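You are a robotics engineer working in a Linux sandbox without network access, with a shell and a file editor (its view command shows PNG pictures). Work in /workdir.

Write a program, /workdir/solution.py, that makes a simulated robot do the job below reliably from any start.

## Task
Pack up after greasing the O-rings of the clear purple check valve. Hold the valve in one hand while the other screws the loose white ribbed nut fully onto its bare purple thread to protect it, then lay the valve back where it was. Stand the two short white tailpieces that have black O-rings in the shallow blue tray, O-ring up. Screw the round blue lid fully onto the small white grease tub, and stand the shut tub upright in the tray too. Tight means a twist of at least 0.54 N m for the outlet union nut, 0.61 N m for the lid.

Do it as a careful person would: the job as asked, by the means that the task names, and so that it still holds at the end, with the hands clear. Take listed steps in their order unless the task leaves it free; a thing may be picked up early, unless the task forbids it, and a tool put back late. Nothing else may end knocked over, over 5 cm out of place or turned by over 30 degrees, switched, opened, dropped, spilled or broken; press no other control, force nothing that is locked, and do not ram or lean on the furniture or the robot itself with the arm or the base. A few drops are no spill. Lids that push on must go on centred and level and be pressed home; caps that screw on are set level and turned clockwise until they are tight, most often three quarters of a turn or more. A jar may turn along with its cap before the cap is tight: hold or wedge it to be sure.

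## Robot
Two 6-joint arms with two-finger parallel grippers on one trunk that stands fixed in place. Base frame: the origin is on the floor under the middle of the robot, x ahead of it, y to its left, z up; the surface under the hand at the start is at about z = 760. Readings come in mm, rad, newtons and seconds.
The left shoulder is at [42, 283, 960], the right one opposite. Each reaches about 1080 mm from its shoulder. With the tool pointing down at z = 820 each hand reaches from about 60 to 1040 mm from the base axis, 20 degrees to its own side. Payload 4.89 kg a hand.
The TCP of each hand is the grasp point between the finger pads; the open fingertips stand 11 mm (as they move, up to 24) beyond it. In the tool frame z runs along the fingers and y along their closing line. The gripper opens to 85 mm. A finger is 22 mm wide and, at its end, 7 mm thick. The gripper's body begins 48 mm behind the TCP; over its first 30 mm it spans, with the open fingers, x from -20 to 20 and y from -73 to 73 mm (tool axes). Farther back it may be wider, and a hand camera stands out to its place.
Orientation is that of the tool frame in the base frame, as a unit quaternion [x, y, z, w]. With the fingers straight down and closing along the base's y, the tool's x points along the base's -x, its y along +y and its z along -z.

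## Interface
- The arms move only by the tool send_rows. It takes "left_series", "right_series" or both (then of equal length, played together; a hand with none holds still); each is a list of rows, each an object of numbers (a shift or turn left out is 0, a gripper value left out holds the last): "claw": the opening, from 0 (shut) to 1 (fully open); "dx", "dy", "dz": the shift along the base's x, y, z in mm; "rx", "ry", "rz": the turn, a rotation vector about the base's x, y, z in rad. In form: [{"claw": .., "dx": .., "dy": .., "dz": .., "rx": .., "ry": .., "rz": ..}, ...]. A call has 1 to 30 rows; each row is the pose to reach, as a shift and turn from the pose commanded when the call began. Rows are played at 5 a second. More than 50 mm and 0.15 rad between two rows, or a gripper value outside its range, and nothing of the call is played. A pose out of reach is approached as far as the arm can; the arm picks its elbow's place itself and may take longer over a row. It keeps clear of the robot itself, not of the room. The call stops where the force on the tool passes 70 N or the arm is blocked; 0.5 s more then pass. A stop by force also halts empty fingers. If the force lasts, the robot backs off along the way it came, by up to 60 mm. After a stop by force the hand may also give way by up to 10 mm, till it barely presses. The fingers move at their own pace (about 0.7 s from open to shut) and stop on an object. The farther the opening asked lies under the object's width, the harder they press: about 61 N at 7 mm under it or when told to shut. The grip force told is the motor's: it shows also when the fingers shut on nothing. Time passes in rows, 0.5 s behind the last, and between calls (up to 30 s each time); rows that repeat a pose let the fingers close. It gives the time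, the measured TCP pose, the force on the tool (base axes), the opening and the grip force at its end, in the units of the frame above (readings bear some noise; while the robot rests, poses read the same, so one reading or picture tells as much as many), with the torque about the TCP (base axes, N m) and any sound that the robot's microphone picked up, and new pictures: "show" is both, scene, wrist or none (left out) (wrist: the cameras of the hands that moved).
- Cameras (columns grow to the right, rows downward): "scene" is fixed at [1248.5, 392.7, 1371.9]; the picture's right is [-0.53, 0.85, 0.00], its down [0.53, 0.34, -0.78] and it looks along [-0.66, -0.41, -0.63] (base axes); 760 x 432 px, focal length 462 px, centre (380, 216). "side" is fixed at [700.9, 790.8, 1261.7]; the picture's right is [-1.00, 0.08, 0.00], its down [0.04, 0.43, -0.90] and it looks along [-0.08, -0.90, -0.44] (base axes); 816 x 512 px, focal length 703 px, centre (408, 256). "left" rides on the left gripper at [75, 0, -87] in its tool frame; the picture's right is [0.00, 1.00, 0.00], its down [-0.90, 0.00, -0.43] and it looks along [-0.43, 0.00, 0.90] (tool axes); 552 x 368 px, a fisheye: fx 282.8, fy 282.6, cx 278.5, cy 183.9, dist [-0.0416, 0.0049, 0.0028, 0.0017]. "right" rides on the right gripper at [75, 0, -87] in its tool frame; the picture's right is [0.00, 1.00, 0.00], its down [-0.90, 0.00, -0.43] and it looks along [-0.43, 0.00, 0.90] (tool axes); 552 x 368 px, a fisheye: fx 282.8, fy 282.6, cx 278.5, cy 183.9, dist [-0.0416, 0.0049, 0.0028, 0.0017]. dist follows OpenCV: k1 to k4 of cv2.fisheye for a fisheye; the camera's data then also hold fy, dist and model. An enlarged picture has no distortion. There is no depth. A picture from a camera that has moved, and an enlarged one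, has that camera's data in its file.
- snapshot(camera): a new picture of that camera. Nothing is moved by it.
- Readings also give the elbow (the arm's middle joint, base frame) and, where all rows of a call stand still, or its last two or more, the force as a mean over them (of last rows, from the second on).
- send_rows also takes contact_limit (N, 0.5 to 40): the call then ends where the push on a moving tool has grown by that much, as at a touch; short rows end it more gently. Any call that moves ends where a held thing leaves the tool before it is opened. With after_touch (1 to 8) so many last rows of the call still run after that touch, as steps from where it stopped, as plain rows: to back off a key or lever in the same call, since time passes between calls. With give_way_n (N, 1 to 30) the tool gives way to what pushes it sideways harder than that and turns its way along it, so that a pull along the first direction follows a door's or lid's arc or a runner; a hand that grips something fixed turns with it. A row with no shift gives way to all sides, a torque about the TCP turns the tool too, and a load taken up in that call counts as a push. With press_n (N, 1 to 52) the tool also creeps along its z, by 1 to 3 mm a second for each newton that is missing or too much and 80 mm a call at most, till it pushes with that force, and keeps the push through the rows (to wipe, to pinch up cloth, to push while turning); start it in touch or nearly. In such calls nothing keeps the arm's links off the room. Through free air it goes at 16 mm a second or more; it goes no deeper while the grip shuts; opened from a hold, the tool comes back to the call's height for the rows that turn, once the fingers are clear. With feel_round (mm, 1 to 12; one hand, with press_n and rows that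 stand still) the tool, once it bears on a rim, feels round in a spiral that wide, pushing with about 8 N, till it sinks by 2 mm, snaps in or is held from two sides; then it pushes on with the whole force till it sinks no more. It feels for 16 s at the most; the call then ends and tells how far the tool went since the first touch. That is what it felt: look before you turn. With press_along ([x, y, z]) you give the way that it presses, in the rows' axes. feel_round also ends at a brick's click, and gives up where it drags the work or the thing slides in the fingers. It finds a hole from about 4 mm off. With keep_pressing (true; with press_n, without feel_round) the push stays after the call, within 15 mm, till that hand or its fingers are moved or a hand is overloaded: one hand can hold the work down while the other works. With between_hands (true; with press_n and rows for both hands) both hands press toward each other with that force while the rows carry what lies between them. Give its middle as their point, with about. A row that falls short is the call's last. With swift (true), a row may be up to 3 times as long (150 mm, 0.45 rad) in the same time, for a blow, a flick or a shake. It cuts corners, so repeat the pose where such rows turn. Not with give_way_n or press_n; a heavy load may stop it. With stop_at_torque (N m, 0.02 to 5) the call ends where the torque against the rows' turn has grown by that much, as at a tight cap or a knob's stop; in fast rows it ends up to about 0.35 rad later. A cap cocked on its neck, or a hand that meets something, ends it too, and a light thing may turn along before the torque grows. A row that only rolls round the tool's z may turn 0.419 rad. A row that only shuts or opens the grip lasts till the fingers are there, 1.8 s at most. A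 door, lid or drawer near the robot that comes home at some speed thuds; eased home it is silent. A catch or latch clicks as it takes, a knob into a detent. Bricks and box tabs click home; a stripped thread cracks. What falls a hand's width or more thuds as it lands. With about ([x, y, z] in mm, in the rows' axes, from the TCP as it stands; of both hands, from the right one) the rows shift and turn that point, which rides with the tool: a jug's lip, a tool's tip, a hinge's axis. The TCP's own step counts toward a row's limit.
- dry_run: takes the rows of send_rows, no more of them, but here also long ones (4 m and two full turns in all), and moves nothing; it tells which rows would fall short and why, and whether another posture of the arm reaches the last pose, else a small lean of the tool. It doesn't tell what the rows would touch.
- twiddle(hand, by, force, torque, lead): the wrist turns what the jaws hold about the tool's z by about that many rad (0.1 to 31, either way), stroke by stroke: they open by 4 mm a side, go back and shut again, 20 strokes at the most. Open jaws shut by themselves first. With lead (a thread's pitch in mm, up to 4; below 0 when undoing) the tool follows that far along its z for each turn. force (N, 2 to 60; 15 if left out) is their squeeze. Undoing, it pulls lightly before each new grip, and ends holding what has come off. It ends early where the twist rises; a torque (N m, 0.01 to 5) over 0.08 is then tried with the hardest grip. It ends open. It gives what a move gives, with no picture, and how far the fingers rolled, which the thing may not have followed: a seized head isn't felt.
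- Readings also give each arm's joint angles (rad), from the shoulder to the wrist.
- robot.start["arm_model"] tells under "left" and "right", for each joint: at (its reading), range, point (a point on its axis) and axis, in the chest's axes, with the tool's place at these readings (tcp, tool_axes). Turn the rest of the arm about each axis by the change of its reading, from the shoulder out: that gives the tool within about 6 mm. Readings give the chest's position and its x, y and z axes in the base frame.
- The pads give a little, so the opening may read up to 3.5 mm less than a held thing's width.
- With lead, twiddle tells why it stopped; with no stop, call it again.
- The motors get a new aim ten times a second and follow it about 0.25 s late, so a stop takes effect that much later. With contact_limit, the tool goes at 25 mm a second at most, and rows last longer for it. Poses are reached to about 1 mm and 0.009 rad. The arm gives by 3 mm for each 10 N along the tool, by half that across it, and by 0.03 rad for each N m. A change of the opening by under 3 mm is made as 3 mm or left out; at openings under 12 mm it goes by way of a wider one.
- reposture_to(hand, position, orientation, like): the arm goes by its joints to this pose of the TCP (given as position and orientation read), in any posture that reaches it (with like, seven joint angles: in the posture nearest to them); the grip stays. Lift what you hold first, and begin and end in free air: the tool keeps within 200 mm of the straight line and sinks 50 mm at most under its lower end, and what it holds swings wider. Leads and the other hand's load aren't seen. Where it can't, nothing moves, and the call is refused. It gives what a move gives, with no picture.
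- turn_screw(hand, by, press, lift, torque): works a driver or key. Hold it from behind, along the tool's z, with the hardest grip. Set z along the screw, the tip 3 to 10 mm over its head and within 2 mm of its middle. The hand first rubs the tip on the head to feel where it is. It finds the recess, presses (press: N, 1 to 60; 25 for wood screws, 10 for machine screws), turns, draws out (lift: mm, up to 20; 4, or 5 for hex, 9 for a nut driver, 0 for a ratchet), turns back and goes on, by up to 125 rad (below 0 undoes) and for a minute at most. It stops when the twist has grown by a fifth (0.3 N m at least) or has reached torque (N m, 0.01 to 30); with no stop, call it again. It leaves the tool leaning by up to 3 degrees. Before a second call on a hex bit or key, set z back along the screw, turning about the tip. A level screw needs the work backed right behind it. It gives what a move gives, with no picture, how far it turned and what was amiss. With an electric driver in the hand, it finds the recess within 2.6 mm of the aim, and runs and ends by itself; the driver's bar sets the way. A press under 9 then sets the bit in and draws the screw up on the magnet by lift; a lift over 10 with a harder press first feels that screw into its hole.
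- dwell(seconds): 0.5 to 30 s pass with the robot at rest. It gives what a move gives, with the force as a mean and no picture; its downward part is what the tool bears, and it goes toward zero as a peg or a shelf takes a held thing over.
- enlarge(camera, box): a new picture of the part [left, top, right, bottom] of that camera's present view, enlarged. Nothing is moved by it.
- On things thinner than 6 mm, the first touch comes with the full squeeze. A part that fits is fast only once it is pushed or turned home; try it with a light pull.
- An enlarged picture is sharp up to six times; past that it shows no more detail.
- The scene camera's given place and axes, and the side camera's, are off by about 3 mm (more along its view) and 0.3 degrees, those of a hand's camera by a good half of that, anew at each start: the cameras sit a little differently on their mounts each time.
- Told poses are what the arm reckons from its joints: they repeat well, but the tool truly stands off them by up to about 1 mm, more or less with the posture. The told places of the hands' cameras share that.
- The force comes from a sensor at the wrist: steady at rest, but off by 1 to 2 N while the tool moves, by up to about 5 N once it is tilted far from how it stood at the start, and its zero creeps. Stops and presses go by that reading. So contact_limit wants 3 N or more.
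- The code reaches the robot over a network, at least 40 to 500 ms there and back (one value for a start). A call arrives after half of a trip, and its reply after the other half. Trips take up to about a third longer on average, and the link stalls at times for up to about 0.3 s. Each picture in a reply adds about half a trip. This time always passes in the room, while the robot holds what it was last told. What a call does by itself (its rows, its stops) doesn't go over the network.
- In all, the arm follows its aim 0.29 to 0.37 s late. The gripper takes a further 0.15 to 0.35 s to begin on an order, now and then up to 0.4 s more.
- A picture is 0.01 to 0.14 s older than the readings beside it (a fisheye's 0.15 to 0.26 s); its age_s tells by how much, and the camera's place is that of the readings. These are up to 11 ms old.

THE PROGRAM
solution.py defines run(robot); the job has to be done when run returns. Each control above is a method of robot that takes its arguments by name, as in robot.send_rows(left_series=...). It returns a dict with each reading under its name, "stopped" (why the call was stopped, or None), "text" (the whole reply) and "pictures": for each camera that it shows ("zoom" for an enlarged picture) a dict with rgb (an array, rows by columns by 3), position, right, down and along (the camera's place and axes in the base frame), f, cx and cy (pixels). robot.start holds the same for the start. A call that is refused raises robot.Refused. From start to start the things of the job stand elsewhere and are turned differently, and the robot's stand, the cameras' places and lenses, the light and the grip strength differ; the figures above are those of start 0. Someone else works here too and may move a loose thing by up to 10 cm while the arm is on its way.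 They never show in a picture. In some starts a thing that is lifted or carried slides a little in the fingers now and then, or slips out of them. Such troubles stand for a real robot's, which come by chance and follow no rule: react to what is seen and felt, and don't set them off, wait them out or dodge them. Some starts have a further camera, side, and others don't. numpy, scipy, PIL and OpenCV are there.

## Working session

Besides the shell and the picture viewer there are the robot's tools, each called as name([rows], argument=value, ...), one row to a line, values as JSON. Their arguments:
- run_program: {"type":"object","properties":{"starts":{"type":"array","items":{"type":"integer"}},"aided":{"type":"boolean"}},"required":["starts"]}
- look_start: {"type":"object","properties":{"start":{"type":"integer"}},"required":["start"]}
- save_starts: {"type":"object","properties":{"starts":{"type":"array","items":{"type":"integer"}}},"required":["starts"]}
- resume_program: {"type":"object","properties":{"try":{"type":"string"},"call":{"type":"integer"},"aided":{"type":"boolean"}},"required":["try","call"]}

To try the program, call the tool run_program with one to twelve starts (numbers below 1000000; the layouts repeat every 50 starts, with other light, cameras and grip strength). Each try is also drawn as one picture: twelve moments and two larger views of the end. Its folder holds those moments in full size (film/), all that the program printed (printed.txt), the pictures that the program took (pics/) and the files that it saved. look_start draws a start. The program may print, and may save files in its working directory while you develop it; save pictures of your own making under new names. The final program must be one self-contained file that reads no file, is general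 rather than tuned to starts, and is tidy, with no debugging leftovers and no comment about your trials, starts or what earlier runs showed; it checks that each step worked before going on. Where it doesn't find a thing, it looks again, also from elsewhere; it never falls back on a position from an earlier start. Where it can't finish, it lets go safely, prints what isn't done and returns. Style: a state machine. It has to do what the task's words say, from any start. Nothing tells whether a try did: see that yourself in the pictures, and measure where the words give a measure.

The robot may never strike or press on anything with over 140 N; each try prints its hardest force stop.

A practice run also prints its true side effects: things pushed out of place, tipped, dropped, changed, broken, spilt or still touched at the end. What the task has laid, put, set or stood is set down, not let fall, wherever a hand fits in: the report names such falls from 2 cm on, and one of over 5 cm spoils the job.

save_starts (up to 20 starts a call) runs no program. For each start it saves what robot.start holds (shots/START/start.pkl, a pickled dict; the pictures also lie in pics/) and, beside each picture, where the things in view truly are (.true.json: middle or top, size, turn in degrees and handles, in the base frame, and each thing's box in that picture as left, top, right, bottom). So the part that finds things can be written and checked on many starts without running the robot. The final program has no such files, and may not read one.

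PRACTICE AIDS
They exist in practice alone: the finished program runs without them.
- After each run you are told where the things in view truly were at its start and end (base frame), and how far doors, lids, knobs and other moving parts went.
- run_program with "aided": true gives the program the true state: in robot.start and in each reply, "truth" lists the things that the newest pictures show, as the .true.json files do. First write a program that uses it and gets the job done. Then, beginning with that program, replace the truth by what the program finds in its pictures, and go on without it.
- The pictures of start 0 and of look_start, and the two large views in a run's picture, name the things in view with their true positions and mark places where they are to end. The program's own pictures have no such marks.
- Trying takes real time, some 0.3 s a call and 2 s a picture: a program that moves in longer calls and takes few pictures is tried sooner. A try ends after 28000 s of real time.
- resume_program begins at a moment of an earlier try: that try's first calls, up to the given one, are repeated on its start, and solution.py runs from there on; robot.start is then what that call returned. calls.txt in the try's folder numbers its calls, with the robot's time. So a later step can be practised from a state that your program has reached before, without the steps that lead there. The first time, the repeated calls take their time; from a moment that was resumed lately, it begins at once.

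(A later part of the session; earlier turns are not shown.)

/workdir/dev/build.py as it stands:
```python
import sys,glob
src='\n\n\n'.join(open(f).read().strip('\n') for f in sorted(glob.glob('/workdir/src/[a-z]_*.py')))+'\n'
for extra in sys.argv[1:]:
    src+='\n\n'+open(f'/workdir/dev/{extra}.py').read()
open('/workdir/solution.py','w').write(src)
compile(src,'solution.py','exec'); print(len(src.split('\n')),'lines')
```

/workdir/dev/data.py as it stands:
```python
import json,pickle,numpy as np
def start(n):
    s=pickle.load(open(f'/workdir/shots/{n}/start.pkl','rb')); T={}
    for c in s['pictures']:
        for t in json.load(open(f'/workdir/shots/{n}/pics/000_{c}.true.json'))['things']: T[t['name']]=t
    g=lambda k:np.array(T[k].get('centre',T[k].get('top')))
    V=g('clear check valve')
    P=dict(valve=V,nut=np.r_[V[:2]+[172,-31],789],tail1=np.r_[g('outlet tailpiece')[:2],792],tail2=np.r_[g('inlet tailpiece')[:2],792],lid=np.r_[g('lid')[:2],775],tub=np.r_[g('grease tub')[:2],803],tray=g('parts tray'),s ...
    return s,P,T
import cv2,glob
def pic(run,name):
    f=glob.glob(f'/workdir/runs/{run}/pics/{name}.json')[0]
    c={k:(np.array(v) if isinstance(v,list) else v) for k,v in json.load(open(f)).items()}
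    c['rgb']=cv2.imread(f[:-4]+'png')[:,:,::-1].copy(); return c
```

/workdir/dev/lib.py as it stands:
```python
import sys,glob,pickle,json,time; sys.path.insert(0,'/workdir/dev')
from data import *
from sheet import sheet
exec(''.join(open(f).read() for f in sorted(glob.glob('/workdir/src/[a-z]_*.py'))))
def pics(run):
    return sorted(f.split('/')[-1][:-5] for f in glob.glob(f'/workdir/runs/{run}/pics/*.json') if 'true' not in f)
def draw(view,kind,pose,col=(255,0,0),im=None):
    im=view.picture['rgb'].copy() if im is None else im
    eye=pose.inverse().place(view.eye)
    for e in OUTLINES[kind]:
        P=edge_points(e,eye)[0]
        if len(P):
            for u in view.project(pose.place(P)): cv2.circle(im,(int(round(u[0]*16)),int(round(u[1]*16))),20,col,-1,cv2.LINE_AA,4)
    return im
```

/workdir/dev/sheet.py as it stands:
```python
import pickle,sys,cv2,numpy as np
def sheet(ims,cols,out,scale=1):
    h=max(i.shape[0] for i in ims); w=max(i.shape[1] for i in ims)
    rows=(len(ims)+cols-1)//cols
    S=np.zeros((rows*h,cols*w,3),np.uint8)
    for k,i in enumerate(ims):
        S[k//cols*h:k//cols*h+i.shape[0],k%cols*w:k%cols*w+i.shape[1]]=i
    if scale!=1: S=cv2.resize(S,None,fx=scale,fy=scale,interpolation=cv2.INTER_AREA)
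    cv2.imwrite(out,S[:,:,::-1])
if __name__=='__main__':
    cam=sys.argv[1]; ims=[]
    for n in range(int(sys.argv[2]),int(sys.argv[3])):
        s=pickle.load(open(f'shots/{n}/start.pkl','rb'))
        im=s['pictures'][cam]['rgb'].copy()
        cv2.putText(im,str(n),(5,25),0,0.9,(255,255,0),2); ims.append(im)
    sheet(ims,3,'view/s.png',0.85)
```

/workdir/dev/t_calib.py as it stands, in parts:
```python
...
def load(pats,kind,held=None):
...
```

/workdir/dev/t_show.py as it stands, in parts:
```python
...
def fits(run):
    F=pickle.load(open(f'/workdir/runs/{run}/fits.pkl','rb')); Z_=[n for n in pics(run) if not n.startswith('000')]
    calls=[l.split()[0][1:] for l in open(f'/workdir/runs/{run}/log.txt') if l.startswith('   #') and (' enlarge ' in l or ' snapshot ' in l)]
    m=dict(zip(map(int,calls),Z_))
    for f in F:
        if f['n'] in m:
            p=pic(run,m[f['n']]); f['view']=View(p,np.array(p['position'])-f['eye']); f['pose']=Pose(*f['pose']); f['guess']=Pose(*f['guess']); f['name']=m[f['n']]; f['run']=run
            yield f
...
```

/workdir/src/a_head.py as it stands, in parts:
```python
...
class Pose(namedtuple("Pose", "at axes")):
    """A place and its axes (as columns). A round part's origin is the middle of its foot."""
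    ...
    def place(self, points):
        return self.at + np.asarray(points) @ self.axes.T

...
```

```bash
cd /workdir; n=$(grep -n "== take_lid" runs/017_start1104/log.txt | head -1 | cut -d: -f1); sed -n "$((n+25)),+32p" runs/017_start1104/log.txt | cut -c1-150; echo ----; grep -A7 "INJECT slip" runs/017_start1503/log.txt | cut -c1-150; for s in 1605 1656; do echo; grep -A6 "INJECT grip" runs/017_start$s/log.txt | grep -E "HELD|depth|feel_r|contact" | cut -c1-150; done
```

```text
   #177 enlarge {'camera': 'left', 'box': [154, 113, 400, 359]}
   HELD lid guess [492.1, 43.0, 851.0] -> [492.33, 43.76, 854.43] z [-0.01, 0.008, 1.0] support 0.94 TRUE [492.0, 43.0, 862.0] yaw 31.0 tilt 1
   #178 t=365.3 L n=3  p=[542.9, -9.8, 851.2] F=[-0.4, 0.4, 0.7] T=[-0.07, -0.05, -0.02] o=53.2 g=44.3 j6=2.85 
      ~ lid [543.0, -10.0, 841.0] yaw 32.0 tilt 0 in left [0.3, -0.0, 10.2]
   #179 t=366.6 L n=3  p=[543.6, -10.6, 830.3] F=[0.1, 0.2, 0.6] T=[-0.01, 0.01, 0.0] o=53.2 g=44.8 j6=2.854 
      ~ lid [544.0, -11.0, 820.0] yaw 32.0 tilt 0 in left [0.7, -0.0, 10.3]
   #180 t=367.9 L n=3  p=[543.5, -10.6, 830.4] F=[-0.1, 0.0, 0.4] T=[0.0, -0.02, 0.0] o=53.2 g=44.4 j6=2.854 
   #181 t=369.2 L n=3  p=[542.7, -11.1, 829.5] F=[-0.6, -0.3, 0.2] T=[0.05, -0.08, -0.02] o=53.2 g=44.4 j6=2.855 
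   #182 t=370.3 L n=0 {'seconds': 0.5} p=[542.7, -11.1, 829.5] F=[-0.5, -0.3, 0.0] T=[0.04, -0.08, -0.02] o=53.2 g=44.5 j6=2.855 
   #182 t=370.3 R n=0 {'seconds': 0.5} p=[470.0, -329.4, 1040.1] F=[-0.5, 0.4, 0.4] T=[-0.09, -0.06, -0.01] o=85.1 g=0.1 j6=-0.112 
   #183 t=373.4 L n=18 {'contact_limit': 4.0} p=[543.3, -10.7, 812.9] F=[0.1, 0.4, 0.8] T=[-0.05, 0.02, 0.0] o=53.2 g=44.4 j6=2.854 ["stopped in row 1
      ~ lid [543.0, -11.0, 802.0] yaw 32.0 tilt 0 in left [0.0, 0.4, 10.9]
     depth 8.87 roll -2.85 turned 0.00 grip [-0.48, -0.02, 18.77] z [-0.009, 0.002, -1.0] camerr [-0.7, 0.14, 2.33] -> None
== start_lid  #183
 - regrip  #183
   #184 t=374.9 L n=2  p=[543.3, -10.7, 813.0] F=[0.2, 0.3, 0.8] T=[-0.05, 0.03, 0.01] o=69.2 g=0.1 j6=2.854 
   #185 t=375.8 L n=1  p=[543.3, -10.7, 813.0] F=[0.1, -0.4, 0.7] T=[0.06, 0.0, 0.0] o=69.2 g=0.1 j6=2.845 
   #186 enlarge {'camera': 'left', 'box': [151, 116, 403, 367]}
   HELD lid top guess [542.9, -10.3, 794.1] -> [544.01, -10.38, 794.5] z [0.023, -0.026, 0.999] support 1.00 TRUE [543.0, -11.0, 802.0] yaw 32.0 tilt 
   #187 t=377.2 L n=3  p=[544.5, -10.0, 816.5] F=[0.4, 0.4, 0.0] T=[-0.05, 0.04, 0.0] o=69.2 g=0.2 j6=2.843 
   #188 t=379.5 L n=2  p=[544.4, -10.0, 816.6] F=[0.1, 0.3, 0.3] T=[-0.04, 0.01, -0.01] o=53.2 g=47.1 j6=2.843 
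     depth 8.50 roll -2.84 turned 0.00 grip [0.06, -0.01, 22.1] z [-0.002, 0.001, -1.0] camerr [-0.7, 0.14, 2.33] -> None
 - turn [2.8, 0.14] #188
   #189 t=384.4 L n=21 {'about': [0.0, -0.0, -22.1], 'press_n': 20.0, 'stop_at_torque': 0.4} p=[544.8, -10.6, 814.5] F=[-2.4, 0.9, 20.1] T=[0.12, 0.14
      ~ lid [545.0, -11.0, 800.0] yaw -128.0 tilt 0 in left [-0.3, -0.3, 14.5]
     depth 10.60 roll -0.05 turned 2.80 grip [0.06, -0.01, 22.1] z [-0.002, 0.001, -1.0] camerr [-0.7, 0.14, 2.33] -> False
 - turn [2.8, 0.14] #189
   #190 t=389.0 L n=20 {'about': [0.0, -0.0, -22.1], 'press_n': 20.0, 'stop_at_torque': 0.4} p=[545.4, -11.8, 813.8] F=[-3.0, 0.2, 20.8] T=[0.02, 0.21
     depth 11.30 roll 2.75 turned 5.59 grip [0.06, -0.01, 22.1] z [-0.002, 0.001, -1.0] camerr [-0.7, 0.14, 2.33] -> False
== hold_tub  #190
   #191 t=395.8 L n=30  p=[569.3, 40.6, 983.7] F=[-0.3, 0.4, -0.8] T=[-0.03, -0.04, -0.01] o=53.2 g=47.7 j6=0.616 
      ~ grease tub [569.0, 41.0, 951.0] yaw 11.0 tilt 0 in left [0.0, 0.4, 32.7]
      ~ lid [569.0, 41.0, 969.0] yaw -90.0 tilt 0 in left [0.1, 0.4, 14.7]
----
INJECT slip nut [602.9, -19.9, 1049.3] [0.01, 0.0, 1.0]
   #44 t=104.6 R n=2  p=[599.6, -20.2, 1070.9] F=[0.0, -0.1, 0.1] T=[0.01, 0.0, -0.01] o=85.0 g=0.0 j6=-2.838 
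      ~ outlet union nut [602.0, -20.0, 1050.0] yaw -148.0 tilt 0 in left [-60.2, 0.9, 1.5] in right [2.2, -0.0, 20.9]
   #45 t=106.9 L n=0 {'seconds': 1.5} p=[600.2, -19.9, 989.8] F=[-6.9, 2.2, -1.9] T=[0.09, 0.18, 0.4] o=60.5 g=51.6 j6=-0.002 
   #45 t=106.9 R n=0 {'seconds': 1.5} p=[599.6, -20.2, 1070.9] F=[0.0, 0.1, -0.1] T=[-0.02, -0.01, 0.0] o=85.0 g=0.0 j6=-2.838 
   #46 t=110.0 R n=2  p=[599.7, -20.3, 1071.1] F=[-0.4, -1.6, 0.8] T=[0.19, 0.07, 0.02] o=62.3 g=51.2 j6=-2.838 
   #47 t=111.3 L n=0 {'seconds': 0.5} p=[600.2, -19.9, 989.7] F=[-6.2, 2.9, -3.7] T=[-0.18, -0.05, 0.25] o=60.5 g=51.2 j6=-0.002 
   #47 t=111.3 R n=0 {'seconds': 0.5} p=[599.7, -20.3, 1071.1] F=[-0.2, -1.1, -0.1] T=[0.21, 0.09, 0.05] o=62.3 g=51.2 j6=-2.838 

   #43 t=92.1 R n=22 {'contact_limit': 4.0} p=[602.8, -11.1, 1064.4] F=[0.0, 0.2, 0.7] T=[-0.03, 0.01, 0.02] o=62.4 g=43.1 j6=-2.852 ["stopped in row 
   HELD held nut guess [601.4, -11.1, 1051.8] -> [601.78, -10.46, 1042.9] z [-0.02, -0.025, 0.999] support 0.88 TRUE [601.0, -11.0, 1057.0] yaw -147.0
   #162 t=335.0 L n=25 {'contact_limit': 4.0} p=[340.2, 2.9, 825.3] F=[0.2, -0.2, 1.4] T=[-0.01, 0.04, 0.02] o=53.5 g=43.0 j6=2.836 ["stopped in row 7
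   HELD lid top guess [340.0, 3.4, 812.3] -> [339.21, 2.83, 803.16] z [-0.016, 0.019, 1.0] support 0.91 TRUE [340.0, 2.0, 811.0] yaw 66.0 tilt 1

   #60 t=139.5 R n=10 {'contact_limit': 4.0} p=[621.1, -10.6, 1058.5] F=[0.0, 0.3, 0.0] T=[-0.03, 0.01, 0.0] o=63.2 g=35.6 j6=-2.85 
   HELD held nut guess [621.8, -10.6, 1026.6] -> [621.5, -9.86, 1036.59] z [0.012, 0.004, 1.0] support 0.87 TRUE [622.0, -10.0, 1050.0] yaw -154.0 til
   #180 t=404.1 L n=12 {'contact_limit': 4.0} p=[483.9, -20.5, 825.2] F=[0.4, -0.4, 0.7] T=[0.04, 0.06, -0.03] o=53.2 g=35.2 j6=2.852 ["stopped in row
     depth 10.18 roll -2.85 turned 0.00 grip [-0.69, 0.0, 32.37] z [0.011, -0.0, -1.0] camerr [-0.25, 1.47, 1.0] -> None
```

```bash
cd /workdir && python dev/build.py hook && cp -r src src_017
```

```text
2000 lines
```

run_program(starts=[3010,3011,3012,3013,3014,3015,3016,3017,3018,3019,3020,3021], aided=true)

```text
start 3010: the program ran to its end; ended at 454 s after 231 calls; force stops 0; side effects: none; picture: runs/018_start3010/film.png
truly, at the start (base frame, mm): clear check valve middle [691.0, -54.0, 791.0], turned 111.0 degrees; outlet tailpiece middle [820.0, -184.0, 776.0], turned 45.0 degrees; parts tray top [936.0, 29.0, 764.0], turned 115.0 degrees; inlet tailpiece middle [707.0, 99.0, 776.0], turned 45.0 degrees; grease tub middle [398.0, 16.0, 781.0], turned -39.0 degrees; lid middle [587.0, 120.0, 767.0], turned 45.0 degrees; inlet o-ring middle [707.0, 99.0, 791.0], turned 45.0 degrees; desk sign back leaf middle [756.0, 212.0, 807.0], turned to 0.0 degrees (shut -20.0, open 0.0); red desk sign middle [766.0, 194.0, 807.0], turned 29.0 degrees; outlet o-ring middle [820.0, -184.0, 791.0], turned 45.0 degrees; inlet union nut middle [634.0, -76.0, 791.0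], turned -69.0 degrees; outlet union nut middle [863.0, -85.0, 774.0], turned 45.0 degrees
truly, at the end (base frame, mm): clear check valve middle [690.0, -51.0, 791.0], turned 112.0 degrees; outlet tailpiece middle [891.0, 65.0, 780.0], turned 25.0 degrees; parts tray top [936.0, 30.0, 764.0], turned 115.0 degrees; inlet tailpiece middle [952.0, 58.0, 780.0], turned 135.0 degrees; grease tub middle [941.0, -12.0, 785.0], turned -154.0 degrees; desk sign back leaf middle [756.0, 212.0, 807.0], turned to 0.0 degrees (shut -20.0, open 0.0); inlet union nut middle [633.0, -74.0, 791.0], turned -68.0 degrees; red desk sign middle [766.0, 194.0, 807.0], turned 29.0 degrees
truly, parts that move: desk sign back leaf turns from -20 (shut) to 0 (open) degrees: 0 at the start, 0 to 0 on the way, 0 at the end; gauge needle turns from 0 (shut) to 240 (open) degrees: -0 at the start, -0 to -0 on the way, -0 at the end; valve flap turns from 0 (shut) to 50 (open) degrees: -0 at the start, -0 to -0 on the way, -0 at the end
the nut is tight at 0.91 N m
the lid is tight at 0.92 N m
done: the valve is capped and back; the tailpieces and the shut tub stand in the tray
END t 453.9 calls 231 cpu 24.6

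start 3011: the program ran to its end; ended at 472 s after 246 calls; force stops 0; side effects: none; picture: runs/018_start3011/film.png
truly, at the start (base frame, mm): clear check valve middle [726.0, -19.0, 791.0], turned 111.0 degrees; outlet tailpiece middle [856.0, -149.0, 776.0], turned 45.0 degrees; parts tray top [964.0, 126.0, 764.0], turned -124.0 degrees; inlet tailpiece middle [742.0, 134.0, 776.0], turned 45.0 degrees; grease tub middle [375.0, 52.0, 781.0], turned -95.0 degrees; desk sign back leaf middle [792.0, 247.0, 807.0], turned to 0.0 degrees (shut -20.0, open 0.0); red desk sign middle [802.0, 230.0, 807.0], turned 29.0 degrees; inlet o-ring middle [742.0, 134.0, 791.0], turned 45.0 degrees; lid middle [622.0, 155.0, 767.0], turned 45.0 degrees; long pipe stub middle [927.0, 432.0, 777.0], turned -134.0 degrees; outlet o-ring middle [856.0, -149.0, 791.0], turned 45.0 degrees; inlet union nut middle [669.0, -40.0, 791.0], turned -69.0 degrees; wooden dowel middle [990.0, 318.0, 764.0], turned 51.0 degrees; tester bleed button middle [1003.0, 567.0, 840.0], slid to -0.0 (shut 0.0, open 4.0); leak tester middle [981.0, 574.0, 835.0], turned 45.0 degrees; blue parts tray middle [964.0, 126.0, 770.0], turned -124.0 degrees
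truly, at the end (base frame, mm): clear check valve middle [724.0, -21.0, 791.0], turned 112.0 degrees; outlet tailpiece middle [974.0, 96.0, 780.0], turned 55.0 degrees; parts tray top [964.0, 126.0, 764.0], turned -124.0 degrees; inlet tailpiece middle [913.0, 98.0, 780.0], turned 5.0 degrees; grease tub middle [973.0, 167.0, 785.0], turned 149.0 degrees; desk sign back leaf middle [792.0, 247.0, 807.0], turned to 0.0 degrees (shut -20.0, open 0.0); red desk sign middle [802.0, 230.0, 807.0], turned 29.0 degrees; inlet union nut middle [667.0, -44.0, 791.0], turned -68.0 degrees
truly, parts that move: desk sign back leaf turns from -20 (shut) to 0 (open) degrees: 0 at the start, 0 to 0 on the way, 0 at the end; tester bleed button slides from 0 (shut) to 4 (open) mm: -0 at the start, -0 to -0 on the way, -0 at the end; valve flap turns from 0 (shut) to 50 (open) degrees: -0 at the start, -0 to -0 on the way, -0 at the end; gauge needle turns from 0 (shut) to 240 (open) degrees: -0 at the start, -0 to -0 on the way, -0 at the end; white ball valve handle turns from 90 (shut) to 0 (open) degrees: 0 at the start, 0 to 0 on the way, 0 at the end
the nut is tight at 0.84 N m
the lid is tight at 0.91 N m
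done: the valve is capped and back; the tailpieces and the shut tub stand in the tray
END t 471.5 calls 246 cpu 27.0

start 3012: the program ran to its end; ended at 528 s after 273 calls; force stops 0; side effects: none; picture: runs/018_start3012/film.png
truly, at the start (base frame, mm): clear check valve middle [762.0, -54.0, 791.0], turned 111.0 degrees; outlet tailpiece middle [891.0, -184.0, 776.0], turned 45.0 degrees; parts tray top [988.0, 68.0, 764.0], turned -41.0 degrees; inlet tailpiece middle [778.0, 99.0, 776.0], turned 45.0 degrees; grease tub middle [508.0, -79.0, 781.0], turned 18.0 degrees; lid middle [658.0, 120.0, 767.0], turned 45.0 degrees; inlet union nut middle [704.0, -76.0, 791.0], turned -69.0 degrees; inlet o-ring middle [778.0, 99.0, 791.0], turned 45.0 degrees; outlet o-ring middle [891.0, -184.0, 791.0], turned 45.0 degrees; desk sign back leaf middle [827.0, 212.0, 807.0], turned to 0.0 degrees (shut -20.0, open 0.0); red desk sign middle [837.0, 194.0, 807.0], turned 29.0 degrees; outlet union nut middle [933.0, -85.0, 774.0], turned 45.0 degrees
truly, at the end (base frame, mm): clear check valve middle [763.0, -56.0, 791.0], turned 112.0 degrees; outlet tailpiece middle [982.0, 108.0, 780.0], turned 126.0 degrees; parts tray top [988.0, 68.0, 764.0], turned -41.0 degrees; inlet tailpiece middle [930.0, 82.0, 780.0], turned -66.0 degrees; grease tub middle [999.0, 39.0, 785.0], turned -77.0 degrees; inlet union nut middle [706.0, -79.0, 791.0], turned -68.0 degrees; desk sign back leaf middle [827.0, 212.0, 807.0], turned to 0.0 degrees (shut -20.0, open 0.0)
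truly, parts that move: desk sign back leaf turns from -20 (shut) to 0 (open) degrees: 0 at the start, 0 to 0 on the way, 0 at the end; valve flap turns from 0 (shut) to 50 (open) degrees: -0 at the start, -0 to -0 on the way, -0 at the end
take_valve: the nut did not come to rest where it should
the nut is tight at 0.86 N m
the lid is tight at 0.92 N m
done: the valve is capped and back; the tailpieces and the shut tub stand in the tray
END t 527.6 calls 273 cpu 40.6

start 3013: the program ran to its end; ended at 513 s after 242 calls; force stops 0; side effects: none; picture: runs/018_start3013/film.png
truly, at the start (base frame, mm): clear check valve middle [655.0, -89.0, 791.0], turned 111.0 degrees; outlet tailpiece middle [785.0, -219.0, 776.0], turned 45.0 degrees; parts tray top [893.0, 34.0, 764.0], turned 112.0 degrees; inlet tailpiece middle [672.0, 63.0, 776.0], turned 45.0 degrees; grease tub middle [387.0, -17.0, 781.0], turned -107.0 degrees; desk sign back leaf middle [721.0, 177.0, 807.0], turned to 0.0 degrees (shut -20.0, open 0.0); red desk sign middle [731.0, 159.0, 807.0], turned 29.0 degrees; inlet o-ring middle [672.0, 63.0, 791.0], turned 45.0 degrees; lid middle [552.0, 85.0, 767.0], turned 45.0 degrees; inlet union nut middle [598.0, -111.0, 791.0], turned -69.0 degrees; outlet o-ring middle [785.0, -219.0, 791.0], turned 45.0 degrees; blue parts tray middle [893.0, 34.0, 770.0], turned 112.0 degrees; long pipe stub middle [856.0, 361.0, 777.0], turned -134.0 degrees; wooden dowel middle [919.0, 247.0, 764.0], turned 51.0 degrees; outlet union nut middle [827.0, -120.0, 774.0], turned 45.0 degrees
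truly, at the end (base frame, mm): clear check valve middle [655.0, -94.0, 791.0], turned 112.0 degrees; outlet tailpiece middle [888.0, -24.0, 780.0], turned -45.0 degrees; parts tray top [893.0, 34.0, 764.0], turned 112.0 degrees; inlet tailpiece middle [926.0, 23.0, 780.0], turned 25.0 degrees; grease tub middle [870.0, 63.0, 785.0], turned 135.0 degrees; inlet union nut middle [598.0, -117.0, 791.0], turned -68.0 degrees; desk sign back leaf middle [721.0, 177.0, 807.0], turned to 0.0 degrees (shut -20.0, open 0.0); red desk sign middle [731.0, 159.0, 807.0], turned 29.0 degrees; outlet union nut middle [712.0, -72.0, 792.0], turned 112.0 degrees; gauge needle middle [856.0, 487.0, 876.0], turned to -0.0 degrees (shut 0.0, open 240.0)
truly, parts that move: desk sign back leaf turns from -20 (shut) to 0 (open) degrees: 0 at the start, 0 to 0 on the way, 0 at the end; tester bleed button slides from 0 (shut) to 4 (open) mm: -0 at the start, -0 to -0 on the way, -0 at the end; gauge needle turns from 0 (shut) to 240 (open) degrees: -0 at the start, -0 to -0 on the way, -0 at the end; valve flap turns from 0 (shut) to 50 (open) degrees: -0 at the start, -0 to -0 on the way, -0 at the end
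the nut is tight at 0.83 N m
the lid is tight at 0.91 N m
done: the valve is capped and back; the tailpieces and the shut tub stand in the tray
END t 512.4 calls 242 cpu 26.3

start 3014: the program ran to its end; ended at 442 s after 223 calls; force stops 0; side effects: none; picture: runs/018_start3014/film.png
truly, at the start (base frame, mm): clear check valve middle [691.0, -54.0, 791.0], turned 111.0 degrees; outlet tailpiece middle [820.0, -184.0, 776.0], turned 45.0 degrees; parts tray top [891.0, 56.0, 764.0], turned 45.0 degrees; inlet tailpiece middle [707.0, 99.0, 776.0], turned 45.0 degrees; grease tub middle [460.0, -22.0, 781.0], turned -109.0 degrees; inlet union nut middle [634.0, -76.0, 791.0], turned -69.0 degrees; desk sign back leaf middle [756.0, 212.0, 807.0], turned to 0.0 degrees (shut -20.0, open 0.0); red desk sign middle [766.0, 194.0, 807.0], turned 29.0 degrees; outlet o-ring middle [820.0, -184.0, 791.0], turned 45.0 degrees; inlet o-ring middle [707.0, 99.0, 791.0], turned 45.0 degrees; lid middle [587.0, 120.0, 767.0], turned 45.0 degrees; long pipe stub middle [892.0, 396.0, 777.0], turned -134.0 degrees; outlet union nut middle [863.0, -85.0, 774.0], turned 45.0 degrees
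truly, at the end (base frame, mm): clear check valve middle [691.0, -57.0, 791.0], turned 111.0 degrees; outlet tailpiece middle [836.0, 39.0, 780.0], turned -45.0 degrees; parts tray top [891.0, 56.0, 764.0], turned 45.0 degrees; inlet tailpiece middle [895.0, 24.0, 780.0], turned -46.0 degrees; grease tub middle [909.0, 92.0, 785.0], turned 134.0 degrees; desk sign back leaf middle [756.0, 212.0, 807.0], turned to 0.0 degrees (shut -20.0, open 0.0); inlet union nut middle [634.0, -79.0, 791.0], turned -69.0 degrees; red desk sign middle [766.0, 194.0, 807.0], turned 29.0 degrees
truly, parts that move: desk sign back leaf turns from -20 (shut) to 0 (open) degrees: 0 at the start, 0 to 0 on the way, 0 at the end; gauge needle turns from 0 (shut) to 240 (open) degrees: -0 at the start, -0 to -0 on the way, -0 at the end; valve flap turns from 0 (shut) to 50 (open) degrees: -0 at the start, -0 to -0 on the way, -0 at the end
the nut is tight at 0.85 N m
the lid is tight at 0.92 N m
done: the valve is capped and back; the tailpieces and the shut tub stand in the tray
END t 441.8 calls 223 cpu 28.6

start 3015: the program ran to its end; ended at 458 s after 226 calls; force stops 0; side effects: none; picture: runs/018_start3015/film.png
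truly, at the start (base frame, mm): clear check valve middle [691.0, -54.0, 791.0], turned 111.0 degrees; outlet tailpiece middle [820.0, -184.0, 776.0], turned 45.0 degrees; parts tray top [960.0, 55.0, 764.0], turned -75.0 degrees; inlet tailpiece middle [707.0, 99.0, 776.0], turned 45.0 degrees; grease tub middle [323.0, 20.0, 781.0], turned 131.0 degrees; desk sign back leaf middle [756.0, 212.0, 807.0], turned to 0.0 degrees (shut -20.0, open 0.0); red desk sign middle [766.0, 194.0, 807.0], turned 29.0 degrees; inlet o-ring middle [707.0, 99.0, 791.0], turned 45.0 degrees; inlet union nut middle [634.0, -76.0, 791.0], turned -69.0 degrees; lid middle [587.0, 120.0, 767.0], turned 45.0 degrees; outlet o-ring middle [820.0, -184.0, 791.0], turned 45.0 degrees; long pipe stub middle [892.0, 396.0, 777.0], turned -134.0 degrees; wooden dowel middle [955.0, 283.0, 764.0], turned 51.0 degrees; outlet union nut middle [863.0, -85.0, 774.0], turned 45.0 degrees
truly, at the end (base frame, mm): clear check valve middle [683.0, -59.0, 791.0], turned 112.0 degrees; outlet tailpiece middle [979.0, 79.0, 780.0], turned 57.0 degrees; parts tray top [960.0, 55.0, 764.0], turned -75.0 degrees; inlet tailpiece middle [922.0, 97.0, 780.0], turned 44.0 degrees; grease tub middle [958.0, 12.0, 785.0], turned 17.0 degrees; inlet union nut middle [626.0, -82.0, 791.0], turned -68.0 degrees; desk sign back leaf middle [756.0, 212.0, 807.0], turned to 0.0 degrees (shut -20.0, open 0.0); red desk sign middle [766.0, 194.0, 807.0], turned 29.0 degrees
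truly, parts that move: desk sign back leaf turns from -20 (shut) to 0 (open) degrees: 0 at the start, 0 to 0 on the way, 0 at the end; gauge needle turns from 0 (shut) to 240 (open) degrees: -0 at the start, -0 to -0 on the way, -0 at the end; valve flap turns from 0 (shut) to 50 (open) degrees: -0 at the start, -0 to -0 on the way, -0 at the end
the nut is tight at 0.93 N m
the lid is tight at 0.92 N m
done: the valve is capped and back; the tailpieces and the shut tub stand in the tray
END t 458.4 calls 226 cpu 29.2

start 3016: the program ran to its end; ended at 511 s after 250 calls; force stops 0; side effects: none; picture: runs/018_start3016/film.png
truly, at the start (base frame, mm): clear check valve middle [655.0, -89.0, 791.0], turned 111.0 degrees; outlet tailpiece middle [785.0, -219.0, 776.0], turned 45.0 degrees; parts tray top [910.0, 8.0, 764.0], turned 141.0 degrees; inlet tailpiece middle [672.0, 63.0, 776.0], turned 45.0 degrees; grease tub middle [392.0, 77.0, 781.0], turned 6.0 degrees; desk sign back leaf middle [721.0, 177.0, 807.0], turned to 0.0 degrees (shut -20.0, open 0.0); red desk sign middle [731.0, 159.0, 807.0], turned 29.0 degrees; inlet o-ring middle [672.0, 63.0, 791.0], turned 45.0 degrees; lid middle [552.0, 85.0, 767.0], turned 45.0 degrees; long pipe stub middle [856.0, 361.0, 777.0], turned -134.0 degrees; inlet union nut middle [598.0, -111.0, 791.0], turned -69.0 degrees; wooden dowel middle [919.0, 247.0, 764.0], turned 51.0 degrees; tester bleed button middle [932.0, 496.0, 840.0], slid to -0.0 (shut 0.0, open 4.0); outlet o-ring middle [785.0, -219.0, 791.0], turned 45.0 degrees; blue parts tray middle [910.0, 8.0, 770.0], turned 141.0 degrees; leak tester middle [911.0, 504.0, 835.0], turned 45.0 degrees
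truly, at the end (base frame, mm): clear check valve middle [656.0, -88.0, 791.0], turned 111.0 degrees; outlet tailpiece middle [879.0, -2.0, 780.0], turned 14.0 degrees; parts tray top [910.0, 8.0, 764.0], turned 141.0 degrees; inlet tailpiece middle [886.0, 59.0, 780.0], turned 65.0 degrees; grease tub middle [949.0, -7.0, 785.0], turned -89.0 degrees; inlet union nut middle [599.0, -110.0, 792.0], turned -69.0 degrees; desk sign back leaf middle [721.0, 177.0, 807.0], turned to 0.0 degrees (shut -20.0, open 0.0); red desk sign middle [731.0, 159.0, 807.0], turned 29.0 degrees; outlet union nut middle [713.0, -66.0, 791.0], turned 111.0 degrees; gauge needle middle [856.0, 487.0, 876.0], turned to -0.0 degrees (shut 0.0, open 240.0)
truly, parts that move: desk sign back leaf turns from -20 (shut) to 0 (open) degrees: 0 at the start, 0 to 0 on the way, 0 at the end; tester bleed button slides from 0 (shut) to 4 (open) mm: -0 at the start, -0 to -0 on the way, -0 at the end; gauge needle turns from 0 (shut) to 240 (open) degrees: -0 at the start, -0 to -0 on the way, -0 at the end; valve flap turns from 0 (shut) to 50 (open) degrees: -0 at the start, -0 to -0 on the way, -0 at the end
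the nut is tight at 0.91 N m
the lid is tight at 0.91 N m
done: the valve is capped and back; the tailpieces and the shut tub stand in the tray
END t 510.9 calls 250 cpu 25.2

start 3017: the program ran to its end; ended at 540 s after 256 calls; force stops 0; side effects: none; picture: runs/018_start3017/film.png
truly, at the start (base frame, mm): clear check valve middle [691.0, -54.0, 791.0], turned 111.0 degrees; outlet tailpiece middle [820.0, -184.0, 776.0], turned 45.0 degrees; parts tray top [955.0, 53.0, 764.0], turned 66.0 degrees; inlet tailpiece middle [707.0, 99.0, 776.0], turned 45.0 degrees; grease tub middle [477.0, 196.0, 781.0], turned -147.0 degrees; inlet union nut middle [634.0, -76.0, 791.0], turned -69.0 degrees; outlet o-ring middle [820.0, -184.0, 791.0], turned 45.0 degrees; lid middle [587.0, 120.0, 767.0], turned 45.0 degrees; inlet o-ring middle [707.0, 99.0, 791.0], turned 45.0 degrees; desk sign back leaf middle [756.0, 212.0, 807.0], turned to 0.0 degrees (shut -20.0, open 0.0); outlet union nut middle [863.0, -85.0, 774.0], turned 45.0 degrees; red desk sign middle [766.0, 194.0, 807.0], turned 29.0 degrees
truly, at the end (base frame, mm): clear check valve middle [687.0, -61.0, 791.0], turned 112.0 degrees; outlet tailpiece middle [915.0, 21.0, 780.0], turned 56.0 degrees; parts tray top [955.0, 53.0, 764.0], turned 66.0 degrees; inlet tailpiece middle [975.0, 27.0, 780.0], turned -48.0 degrees; grease tub middle [959.0, 96.0, 785.0], turned 68.0 degrees; inlet union nut middle [630.0, -84.0, 791.0], turned -68.0 degrees; desk sign back leaf middle [756.0, 212.0, 807.0], turned to 0.0 degrees (shut -20.0, open 0.0); red desk sign middle [766.0, 194.0, 807.0], turned 29.0 degrees
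truly, parts that move: desk sign back leaf turns from -20 (shut) to 0 (open) degrees: 0 at the start, 0 to 0 on the way, 0 at the end; gauge needle turns from 0 (shut) to 240 (open) degrees: -0 at the start, -0 to -0 on the way, -0 at the end; valve flap turns from 0 (shut) to 50 (open) degrees: -0 at the start, -0 to -0 on the way, -0 at the end; white ball valve handle turns from 90 (shut) to 0 (open) degrees: 0 at the start, 0 to 0 on the way, 0 at the end
the nut is tight at 0.87 N m
the lid is tight at 0.90 N m
stow: the tub slipped out of the left hand
done: the valve is capped and back; the tailpieces and the shut tub stand in the tray
END t 539.5 calls 256 cpu 37.9

start 3018: the program ran to its end; ended at 464 s after 238 calls; force stops 0; side effects: none; picture: runs/018_start3018/film.png
truly, at the start (base frame, mm): clear check valve middle [655.0, -89.0, 791.0], turned 111.0 degrees; outlet tailpiece middle [785.0, -219.0, 776.0], turned 45.0 degrees; parts tray top [858.0, 27.0, 764.0], turned 123.0 degrees; inlet tailpiece middle [672.0, 63.0, 776.0], turned 45.0 degrees; grease tub middle [368.0, -104.0, 781.0], turned -149.0 degrees; lid middle [552.0, 85.0, 767.0], turned 45.0 degrees; desk sign back leaf middle [721.0, 177.0, 807.0], turned to 0.0 degrees (shut -20.0, open 0.0); red desk sign middle [731.0, 159.0, 807.0], turned 29.0 degrees; inlet o-ring middle [672.0, 63.0, 791.0], turned 45.0 degrees; outlet o-ring middle [785.0, -219.0, 791.0], turned 45.0 degrees; inlet union nut middle [598.0, -111.0, 791.0], turned -69.0 degrees; outlet union nut middle [827.0, -120.0, 774.0], turned 45.0 degrees
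truly, at the end (base frame, mm): clear check valve middle [658.0, -94.0, 791.0], turned 111.0 degrees; outlet tailpiece middle [810.0, 55.0, 780.0], turned 15.0 degrees; parts tray top [858.0, 27.0, 764.0], turned 123.0 degrees; inlet tailpiece middle [870.0, 59.0, 780.0], turned 105.0 degrees; grease tub middle [867.0, -14.0, 785.0], turned 78.0 degrees; inlet union nut middle [601.0, -116.0, 791.0], turned -69.0 degrees; desk sign back leaf middle [721.0, 177.0, 807.0], turned to 0.0 degrees (shut -20.0, open 0.0); red desk sign middle [731.0, 159.0, 807.0], turned 29.0 degrees; outlet union nut middle [716.0, -72.0, 792.0], turned 111.0 degrees; gauge needle middle [856.0, 487.0, 876.0], turned to -0.0 degrees (shut 0.0, open 240.0)
truly, parts that move: desk sign back leaf turns from -20 (shut) to 0 (open) degrees: 0 at the start, 0 to 0 on the way, 0 at the end; tester bleed button slides from 0 (shut) to 4 (open) mm: -0 at the start, -0 to -0 on the way, -0 at the end; gauge needle turns from 0 (shut) to 240 (open) degrees: -0 at the start, -0 to -0 on the way, -0 at the end; valve flap turns from 0 (shut) to 50 (open) degrees: -0 at the start, -0 to -0 on the way, -0 at the end
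the nut is tight at 0.93 N m
the lid is tight at 0.93 N m
done: the valve is capped and back; the tailpieces and the shut tub stand in the tray
END t 464.4 calls 238 cpu 28.6

start 3019: the program ran to its end; ended at 456 s after 229 calls; force stops 0; side effects: none; picture: runs/018_start3019/film.png
truly, at the start (base frame, mm): clear check valve middle [726.0, -89.0, 791.0], turned 111.0 degrees; outlet tailpiece middle [856.0, -219.0, 776.0], turned 45.0 degrees; parts tray top [914.0, 64.0, 764.0], turned -46.0 degrees; inlet tailpiece middle [742.0, 63.0, 776.0], turned 45.0 degrees; grease tub middle [607.0, -20.0, 781.0], turned -141.0 degrees; lid middle [622.0, 85.0, 767.0], turned 45.0 degrees; desk sign back leaf middle [792.0, 177.0, 807.0], turned to 0.0 degrees (shut -20.0, open 0.0); red desk sign middle [802.0, 159.0, 807.0], turned 29.0 degrees; inlet o-ring middle [742.0, 63.0, 791.0], turned 45.0 degrees; inlet union nut middle [669.0, -111.0, 791.0], turned -69.0 degrees; outlet o-ring middle [856.0, -219.0, 791.0], turned 45.0 degrees; outlet union nut middle [898.0, -120.0, 774.0], turned 45.0 degrees; blue parts tray middle [914.0, 64.0, 770.0], turned -46.0 degrees; long pipe stub middle [927.0, 361.0, 777.0], turned -134.0 degrees; wooden dowel middle [990.0, 247.0, 764.0], turned 51.0 degrees
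truly, at the end (base frame, mm): clear check valve middle [711.0, -86.0, 791.0], turned 111.0 degrees; outlet tailpiece middle [856.0, 82.0, 780.0], turned 25.0 degrees; parts tray top [914.0, 64.0, 764.0], turned -46.0 degrees; inlet tailpiece middle [909.0, 111.0, 780.0], turned 54.0 degrees; grease tub middle [921.0, 41.0, 785.0], turned 126.0 degrees; inlet union nut middle [654.0, -108.0, 792.0], turned -69.0 degrees; desk sign back leaf middle [792.0, 177.0, 807.0], turned to 0.0 degrees (shut -20.0, open 0.0); red desk sign middle [802.0, 159.0, 807.0], turned 29.0 degrees
truly, parts that move: desk sign back leaf turns from -20 (shut) to 0 (open) degrees: 0 at the start, 0 to 0 on the way, 0 at the end; gauge needle turns from 0 (shut) to 240 (open) degrees: -0 at the start, -0 to -0 on the way, -0 at the end; valve flap turns from 0 (shut) to 50 (open) degrees: -0 at the start, -0 to -0 on the way, -0 at the end
the nut is tight at 0.82 N m
the lid is tight at 0.92 N m
done: the valve is capped and back; the tailpieces and the shut tub stand in the tray
END t 455.8 calls 229 cpu 26.2

start 3020: the program ran to its end; ended at 556 s after 254 calls; force stops 0; side effects: none; picture: runs/018_start3020/film.png
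truly, at the start (base frame, mm): clear check valve middle [726.0, -89.0, 791.0], turned 111.0 degrees; outlet tailpiece middle [856.0, -219.0, 776.0], turned 45.0 degrees; parts tray top [984.0, 14.0, 764.0], turned 53.0 degrees; inlet tailpiece middle [742.0, 63.0, 776.0], turned 45.0 degrees; grease tub middle [650.0, 5.0, 781.0], turned 52.0 degrees; inlet union nut middle [669.0, -111.0, 791.0], turned -69.0 degrees; desk sign back leaf middle [792.0, 177.0, 807.0], turned to 0.0 degrees (shut -20.0, open 0.0); red desk sign middle [802.0, 159.0, 807.0], turned 29.0 degrees; lid middle [622.0, 85.0, 767.0], turned 45.0 degrees; inlet o-ring middle [742.0, 63.0, 791.0], turned 45.0 degrees; outlet o-ring middle [856.0, -219.0, 791.0], turned 45.0 degrees; gauge needle middle [927.0, 487.0, 876.0], turned to -0.0 degrees (shut 0.0, open 240.0); long pipe stub middle [927.0, 361.0, 777.0], turned -134.0 degrees
truly, at the end (base frame, mm): clear check valve middle [730.0, -94.0, 791.0], turned 111.0 degrees; outlet tailpiece middle [994.0, -14.0, 780.0], turned 15.0 degrees; parts tray top [984.0, 14.0, 764.0], turned 53.0 degrees; inlet tailpiece middle [932.0, -10.0, 780.0], turned 5.0 degrees; grease tub middle [998.0, 56.0, 785.0], turned -65.0 degrees; inlet union nut middle [673.0, -116.0, 791.0], turned -69.0 degrees; desk sign back leaf middle [792.0, 177.0, 807.0], turned to 0.0 degrees (shut -20.0, open 0.0); red desk sign middle [802.0, 159.0, 807.0], turned 29.0 degrees
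truly, parts that move: desk sign back leaf turns from -20 (shut) to 0 (open) degrees: 0 at the start, 0 to 0 on the way, 0 at the end; gauge needle turns from 0 (shut) to 240 (open) degrees: -0 at the start, -0 to -0 on the way, -0 at the end; valve flap turns from 0 (shut) to 50 (open) degrees: -0 at the start, -0 to -0 on the way, -0 at the end; white ball valve handle turns from 90 (shut) to 0 (open) degrees: 0 at the start, 0 to 0 on the way, 0 at the end
the nut is tight at 0.91 N m
the lid is tight at 0.93 N m
done: the valve is capped and back; the tailpieces and the shut tub stand in the tray
END t 555.6 calls 254 cpu 32.2

start 3021: the program ran to its end; ended at 494 s after 225 calls; force stops 0; side effects: none; picture: runs/018_start3021/film.png
truly, at the start (base frame, mm): clear check valve middle [691.0, -125.0, 791.0], turned 111.0 degrees; outlet tailpiece middle [820.0, -255.0, 776.0], turned 45.0 degrees; parts tray top [919.0, 5.0, 764.0], turned -136.0 degrees; inlet tailpiece middle [707.0, 28.0, 776.0], turned 45.0 degrees; grease tub middle [554.0, -214.0, 781.0], turned 66.0 degrees; lid middle [587.0, 49.0, 767.0], turned 45.0 degrees; desk sign back leaf middle [756.0, 141.0, 807.0], turned to 0.0 degrees (shut -20.0, open 0.0); inlet o-ring middle [707.0, 28.0, 791.0], turned 45.0 degrees; red desk sign middle [766.0, 124.0, 807.0], turned 29.0 degrees; inlet union nut middle [634.0, -146.0, 791.0], turned -69.0 degrees; outlet o-ring middle [820.0, -255.0, 791.0], turned 45.0 degrees
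truly, at the end (base frame, mm): clear check valve middle [693.0, -127.0, 791.0], turned 111.0 degrees; outlet tailpiece middle [922.0, -27.0, 780.0], turned -75.0 degrees; parts tray top [919.0, 5.0, 764.0], turned -136.0 degrees; inlet tailpiece middle [861.0, -13.0, 780.0], turned 75.0 degrees; grease tub middle [936.0, 42.0, 785.0], turned -32.0 degrees; inlet union nut middle [636.0, -149.0, 791.0], turned -69.0 degrees; desk sign back leaf middle [756.0, 141.0, 807.0], turned to 0.0 degrees (shut -20.0, open 0.0); red desk sign middle [766.0, 124.0, 807.0], turned 29.0 degrees; outlet union nut middle [750.0, -105.0, 792.0], turned 111.0 degrees
truly, parts that move: desk sign back leaf turns from -20 (shut) to 0 (open) degrees: 0 at the start, 0 to 0 on the way, 0 at the end; tester bleed button slides from 0 (shut) to 4 (open) mm: -0 at the start, -0 to -0 on the way, -0 at the end; valve flap turns from 0 (shut) to 50 (open) degrees: -0 at the start, -0 to -0 on the way, -0 at the end
the nut is tight at 0.89 N m
the lid is tight at 0.89 N m
done: the valve is capped and back; the tailpieces and the shut tub stand in the tray
END t 494.0 calls 225 cpu 25.6
```

```bash
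cd /workdir; n=$(grep -n " ! set_down" runs/018_start3012/log.txt | head -1 | cut -d: -f1); sed -n "$((n-14)),+14p" runs/018_start3012/log.txt | cut -c1-260; echo; grep -E "~ clear check|== |HELD valve" runs/018_start3019/log.txt | head -24 | cut -c1-140
```

```text
   #21 t=38.5 R n=2  p=[931.6, -86.2, 824.0] F=[-0.2, -0.3, -0.8] T=[0.03, -0.02, -0.02] o=63.4 g=42.7 j6=2.313 
      ~ outlet union nut [933.0, -85.0, 814.0] yaw 45.0 tilt 0 in right [-0.3, 0.5, 10.1]
 - put_aside ['right'] #21
   #22 t=42.1 R n=14  p=[730.3, -204.3, 839.0] F=[-0.2, -0.4, -0.2] T=[0.02, -0.01, 0.0] o=63.4 g=42.7 j6=2.372 
      ~ outlet union nut [732.0, -203.0, 829.0] yaw 35.0 tilt 0 in right [0.0, 0.4, 10.2]
   #23 enlarge {'camera': 'right', 'box': [150, 116, 402, 368]}
   HELD held nut guess [731.5, -202.9, 814.6] -> [731.64, -200.79, 822.17] z [0.001, 0.0, 1.0] support 0.66 TRUE [732.0, -203.0, 829.0] yaw 35.0 tilt 0
 - set_down ['right', ''] #23
   #24 t=47.0 R n=1  p=[730.8, -205.3, 831.3] F=[-0.2, 0.0, -0.4] T=[-0.01, -0.02, 0.0] o=63.4 g=42.8 j6=2.37 
      ~ outlet union nut [732.0, -204.0, 821.0] yaw 35.0 tilt 0 in right [-0.4, 0.0, 10.4]
   #25 t=50.2 R n=14 {'contact_limit': 4.0} p=[730.0, -205.3, 790.2] F=[0.2, 0.0, 0.6] T=[0.01, -0.01, -0.01] o=63.4 g=42.7 j6=2.37 ["stopped in row 13 (right hand): the force on the tool changed by as much as was asked; the commanded pose now lies on the row'
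      ~ outlet union nut [731.0, -204.0, 775.0] yaw 35.0 tilt 0 in right [-1.6, -0.2, 15.2]
   #26 t=51.6 R n=3  p=[729.8, -205.3, 831.5] F=[-0.2, -0.1, -0.7] T=[0.01, -0.04, -0.03] o=63.4 g=42.6 j6=2.37 
      ~ outlet union nut [731.0, -204.0, 816.0] yaw 35.0 tilt 0 in right [-1.4, 0.0, 15.5]
 ! set_down: the nut did not come to rest where it should

== survey  #0
== take_valve  #14
      ~ clear check valve [726.0, -89.0, 853.0] yaw 111.0 tilt 90 in left [8.7, 0.2, 0.4]
      ~ clear check valve [500.0, -90.0, 980.0] yaw 58.0 tilt 1 in left [10.6, 0.4, 0.4]
== take_nut  #24
   HELD valve end guess [499.9, -90.0, 980.3] -> [502.59, -89.26, 979.51] z [-0.026, 0.017, 1.0] support 0.87 TRUE [500.0, -90.0, 979.0] yaw
   HELD valve end guess [502.6, -89.4, 979.6] -> [499.3, -91.31, 979.61] z [-0.022, 0.015, 1.0] support 0.88 TRUE [500.0, -90.0, 979.0] yaw 
      ~ clear check valve [500.0, -89.0, 976.0] yaw 59.0 tilt 2 in left [11.4, 0.7, -0.0]
== screw_nut  #45
      ~ clear check valve [500.0, -89.0, 968.0] yaw 61.0 tilt 1 in left [17.2, 0.3, -0.7]
== lay_valve  #99
      ~ clear check valve [715.0, -94.0, 930.0] yaw 111.0 tilt 88 in left [21.4, 0.3, 0.6]
      ~ clear check valve [715.0, -94.0, 846.0] yaw 111.0 tilt 88 in left [21.0, -0.2, 0.2]
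      ~ clear check valve [716.0, -94.0, 796.0] yaw 111.0 tilt 88 in left [20.7, -0.0, 0.2]
      ~ clear check valve [715.0, -94.0, 793.0] yaw 111.0 tilt 88 in left [21.3, 0.5, 0.4]
      ~ clear check valve [712.0, -90.0, 791.0] yaw 111.0 tilt 90 in left [22.8, 5.6, 2.3]
      ~ clear check valve [711.0, -86.0, 791.0] yaw 111.0 tilt 90 in left [22.7, 9.2, 64.8]
      ~ clear check valve [712.0, -90.0, 791.0] yaw 111.0 tilt 90
      ~ clear check valve [712.0, -88.0, 791.0] yaw 111.0 tilt 90
      ~ clear check valve [711.0, -86.0, 791.0] yaw 111.0 tilt 90
== stow  #108
== stow  #126
== take_lid  #145
== start_lid  #163
```

```bash
cd /workdir/dev && cat > t_heldstat.py <<'EOF'
from lib import *
names={'held nut':(['outlet union nut'],14.5),'lid':(['lid'],7.5),'lid top':(['lid'],7.5),'tailpiece':(['inlet tailpiece','outlet tailpiece'],16),'tub':(['grease tub'],21.5)}
rows={}
for d in sorted(sum((glob.glob('/workdir/runs/'+p) for p in sys.argv[1:]),[])):
    try: F=pickle.load(open(d+'/fits.pkl','rb'))
    except Exception: continue
    for k,f in enumerate(F):
        if not f.get('held') or f['kind'] not in names: continue
        ns,h=names[f['kind']]; P=Pose(*f['pose']); c=P.place(h*Z)
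        ts=[np.array(f['truth'][n]['centre']) for n in ns if n in f['truth']]
        if not ts: continue
        e=min((c-t for t in ts),key=np.linalg.norm)
        rows.setdefault(f['kind'],[]).append((np.linalg.norm(e),f['support'],d.split('/')[-1],k,e.round(1)))
for kind,r in rows.items():
    r.sort(key=lambda x:-x[0]); print(kind,len(r),'median err',np.median([x[0] for x in r]).round(1),'sup p5',np.percentile([x[1] for x in r],5).round(2))
    for x in [x for x in r if x[0]<30][:5]: print('   ',round(x[0],1),round(x[1],2),*x[2:])
EOF
python t_heldstat.py '018_*' '017_start1*' '015_start[2589]*' '012_*'
```

```text
held nut 164 median err 1.2 sup p5 0.73
    8.0 0.66 018_start3012 2 [-0.3  2.2  7.7]
    7.5 0.6 018_start3012 3 [ 0.5 -1.1  7.4]
    7.5 0.67 017_start1104 2 [ 0.4 -0.2 -7.5]
    7.2 0.66 018_start3020 2 [ 0.5  0.1 -7.1]
    2.9 0.68 012_start24 2 [-1.7  2.2  0.8]
tailpiece 57 median err 1.6 sup p5 0.98
    4.3 1.0 018_start3017 17 [3.  3.1 0. ]
    4.0 0.99 018_start3017 22 [3.  2.7 0. ]
    3.8 1.0 017_start1503 24 [-3.  -2.3 -0.2]
    3.7 1.0 018_start3012 27 [-3.5 -0.9 -0.7]
    3.4 0.99 017_start1503 19 [-1.8 -2.9 -0.1]
lid 28 median err 1.1 sup p5 0.88
    2.2 0.87 015_start530 34 [-0.7  2.   0.5]
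    2.2 0.94 018_start3010 29 [-1.3  1.8 -0.1]
    2.0 0.97 018_start3015 27 [ 1.   1.7 -0.1]
    1.9 0.99 018_start3018 29 [-1.4 -1.4 -0.1]
    1.8 0.96 018_start3011 32 [ 0.7 -1.7 -0. ]
tub 85 median err 1.5 sup p5 0.84
    3.6 0.89 017_start1707 33 [ 0.8 -1.1  3.3]
    3.4 0.88 017_start1707 39 [-0.1 -1.1 -3.2]
    3.3 0.83 018_start3015 31 [ 2.   2.6 -0.3]
    3.2 0.87 015_start530 38 [ 0.1  2.8 -1.6]
    3.0 0.89 018_start3017 31 [2.1 2.1 0.2]
lid top 51 median err 1.4 sup p5 0.89
    3.9 0.89 017_start1707 38 [-1.1 -1.4 -3.4]
    3.5 0.89 018_start3016 33 [-2.8  0.9 -2. ]
    3.1 0.91 018_start3018 30 [-1.3 -2.8 -0.3]
    2.9 0.9 018_start3018 33 [-0.5 -2.9  0.1]
    2.7 0.92 018_start3011 33 [ 1.2 -2.3  0.7]
```

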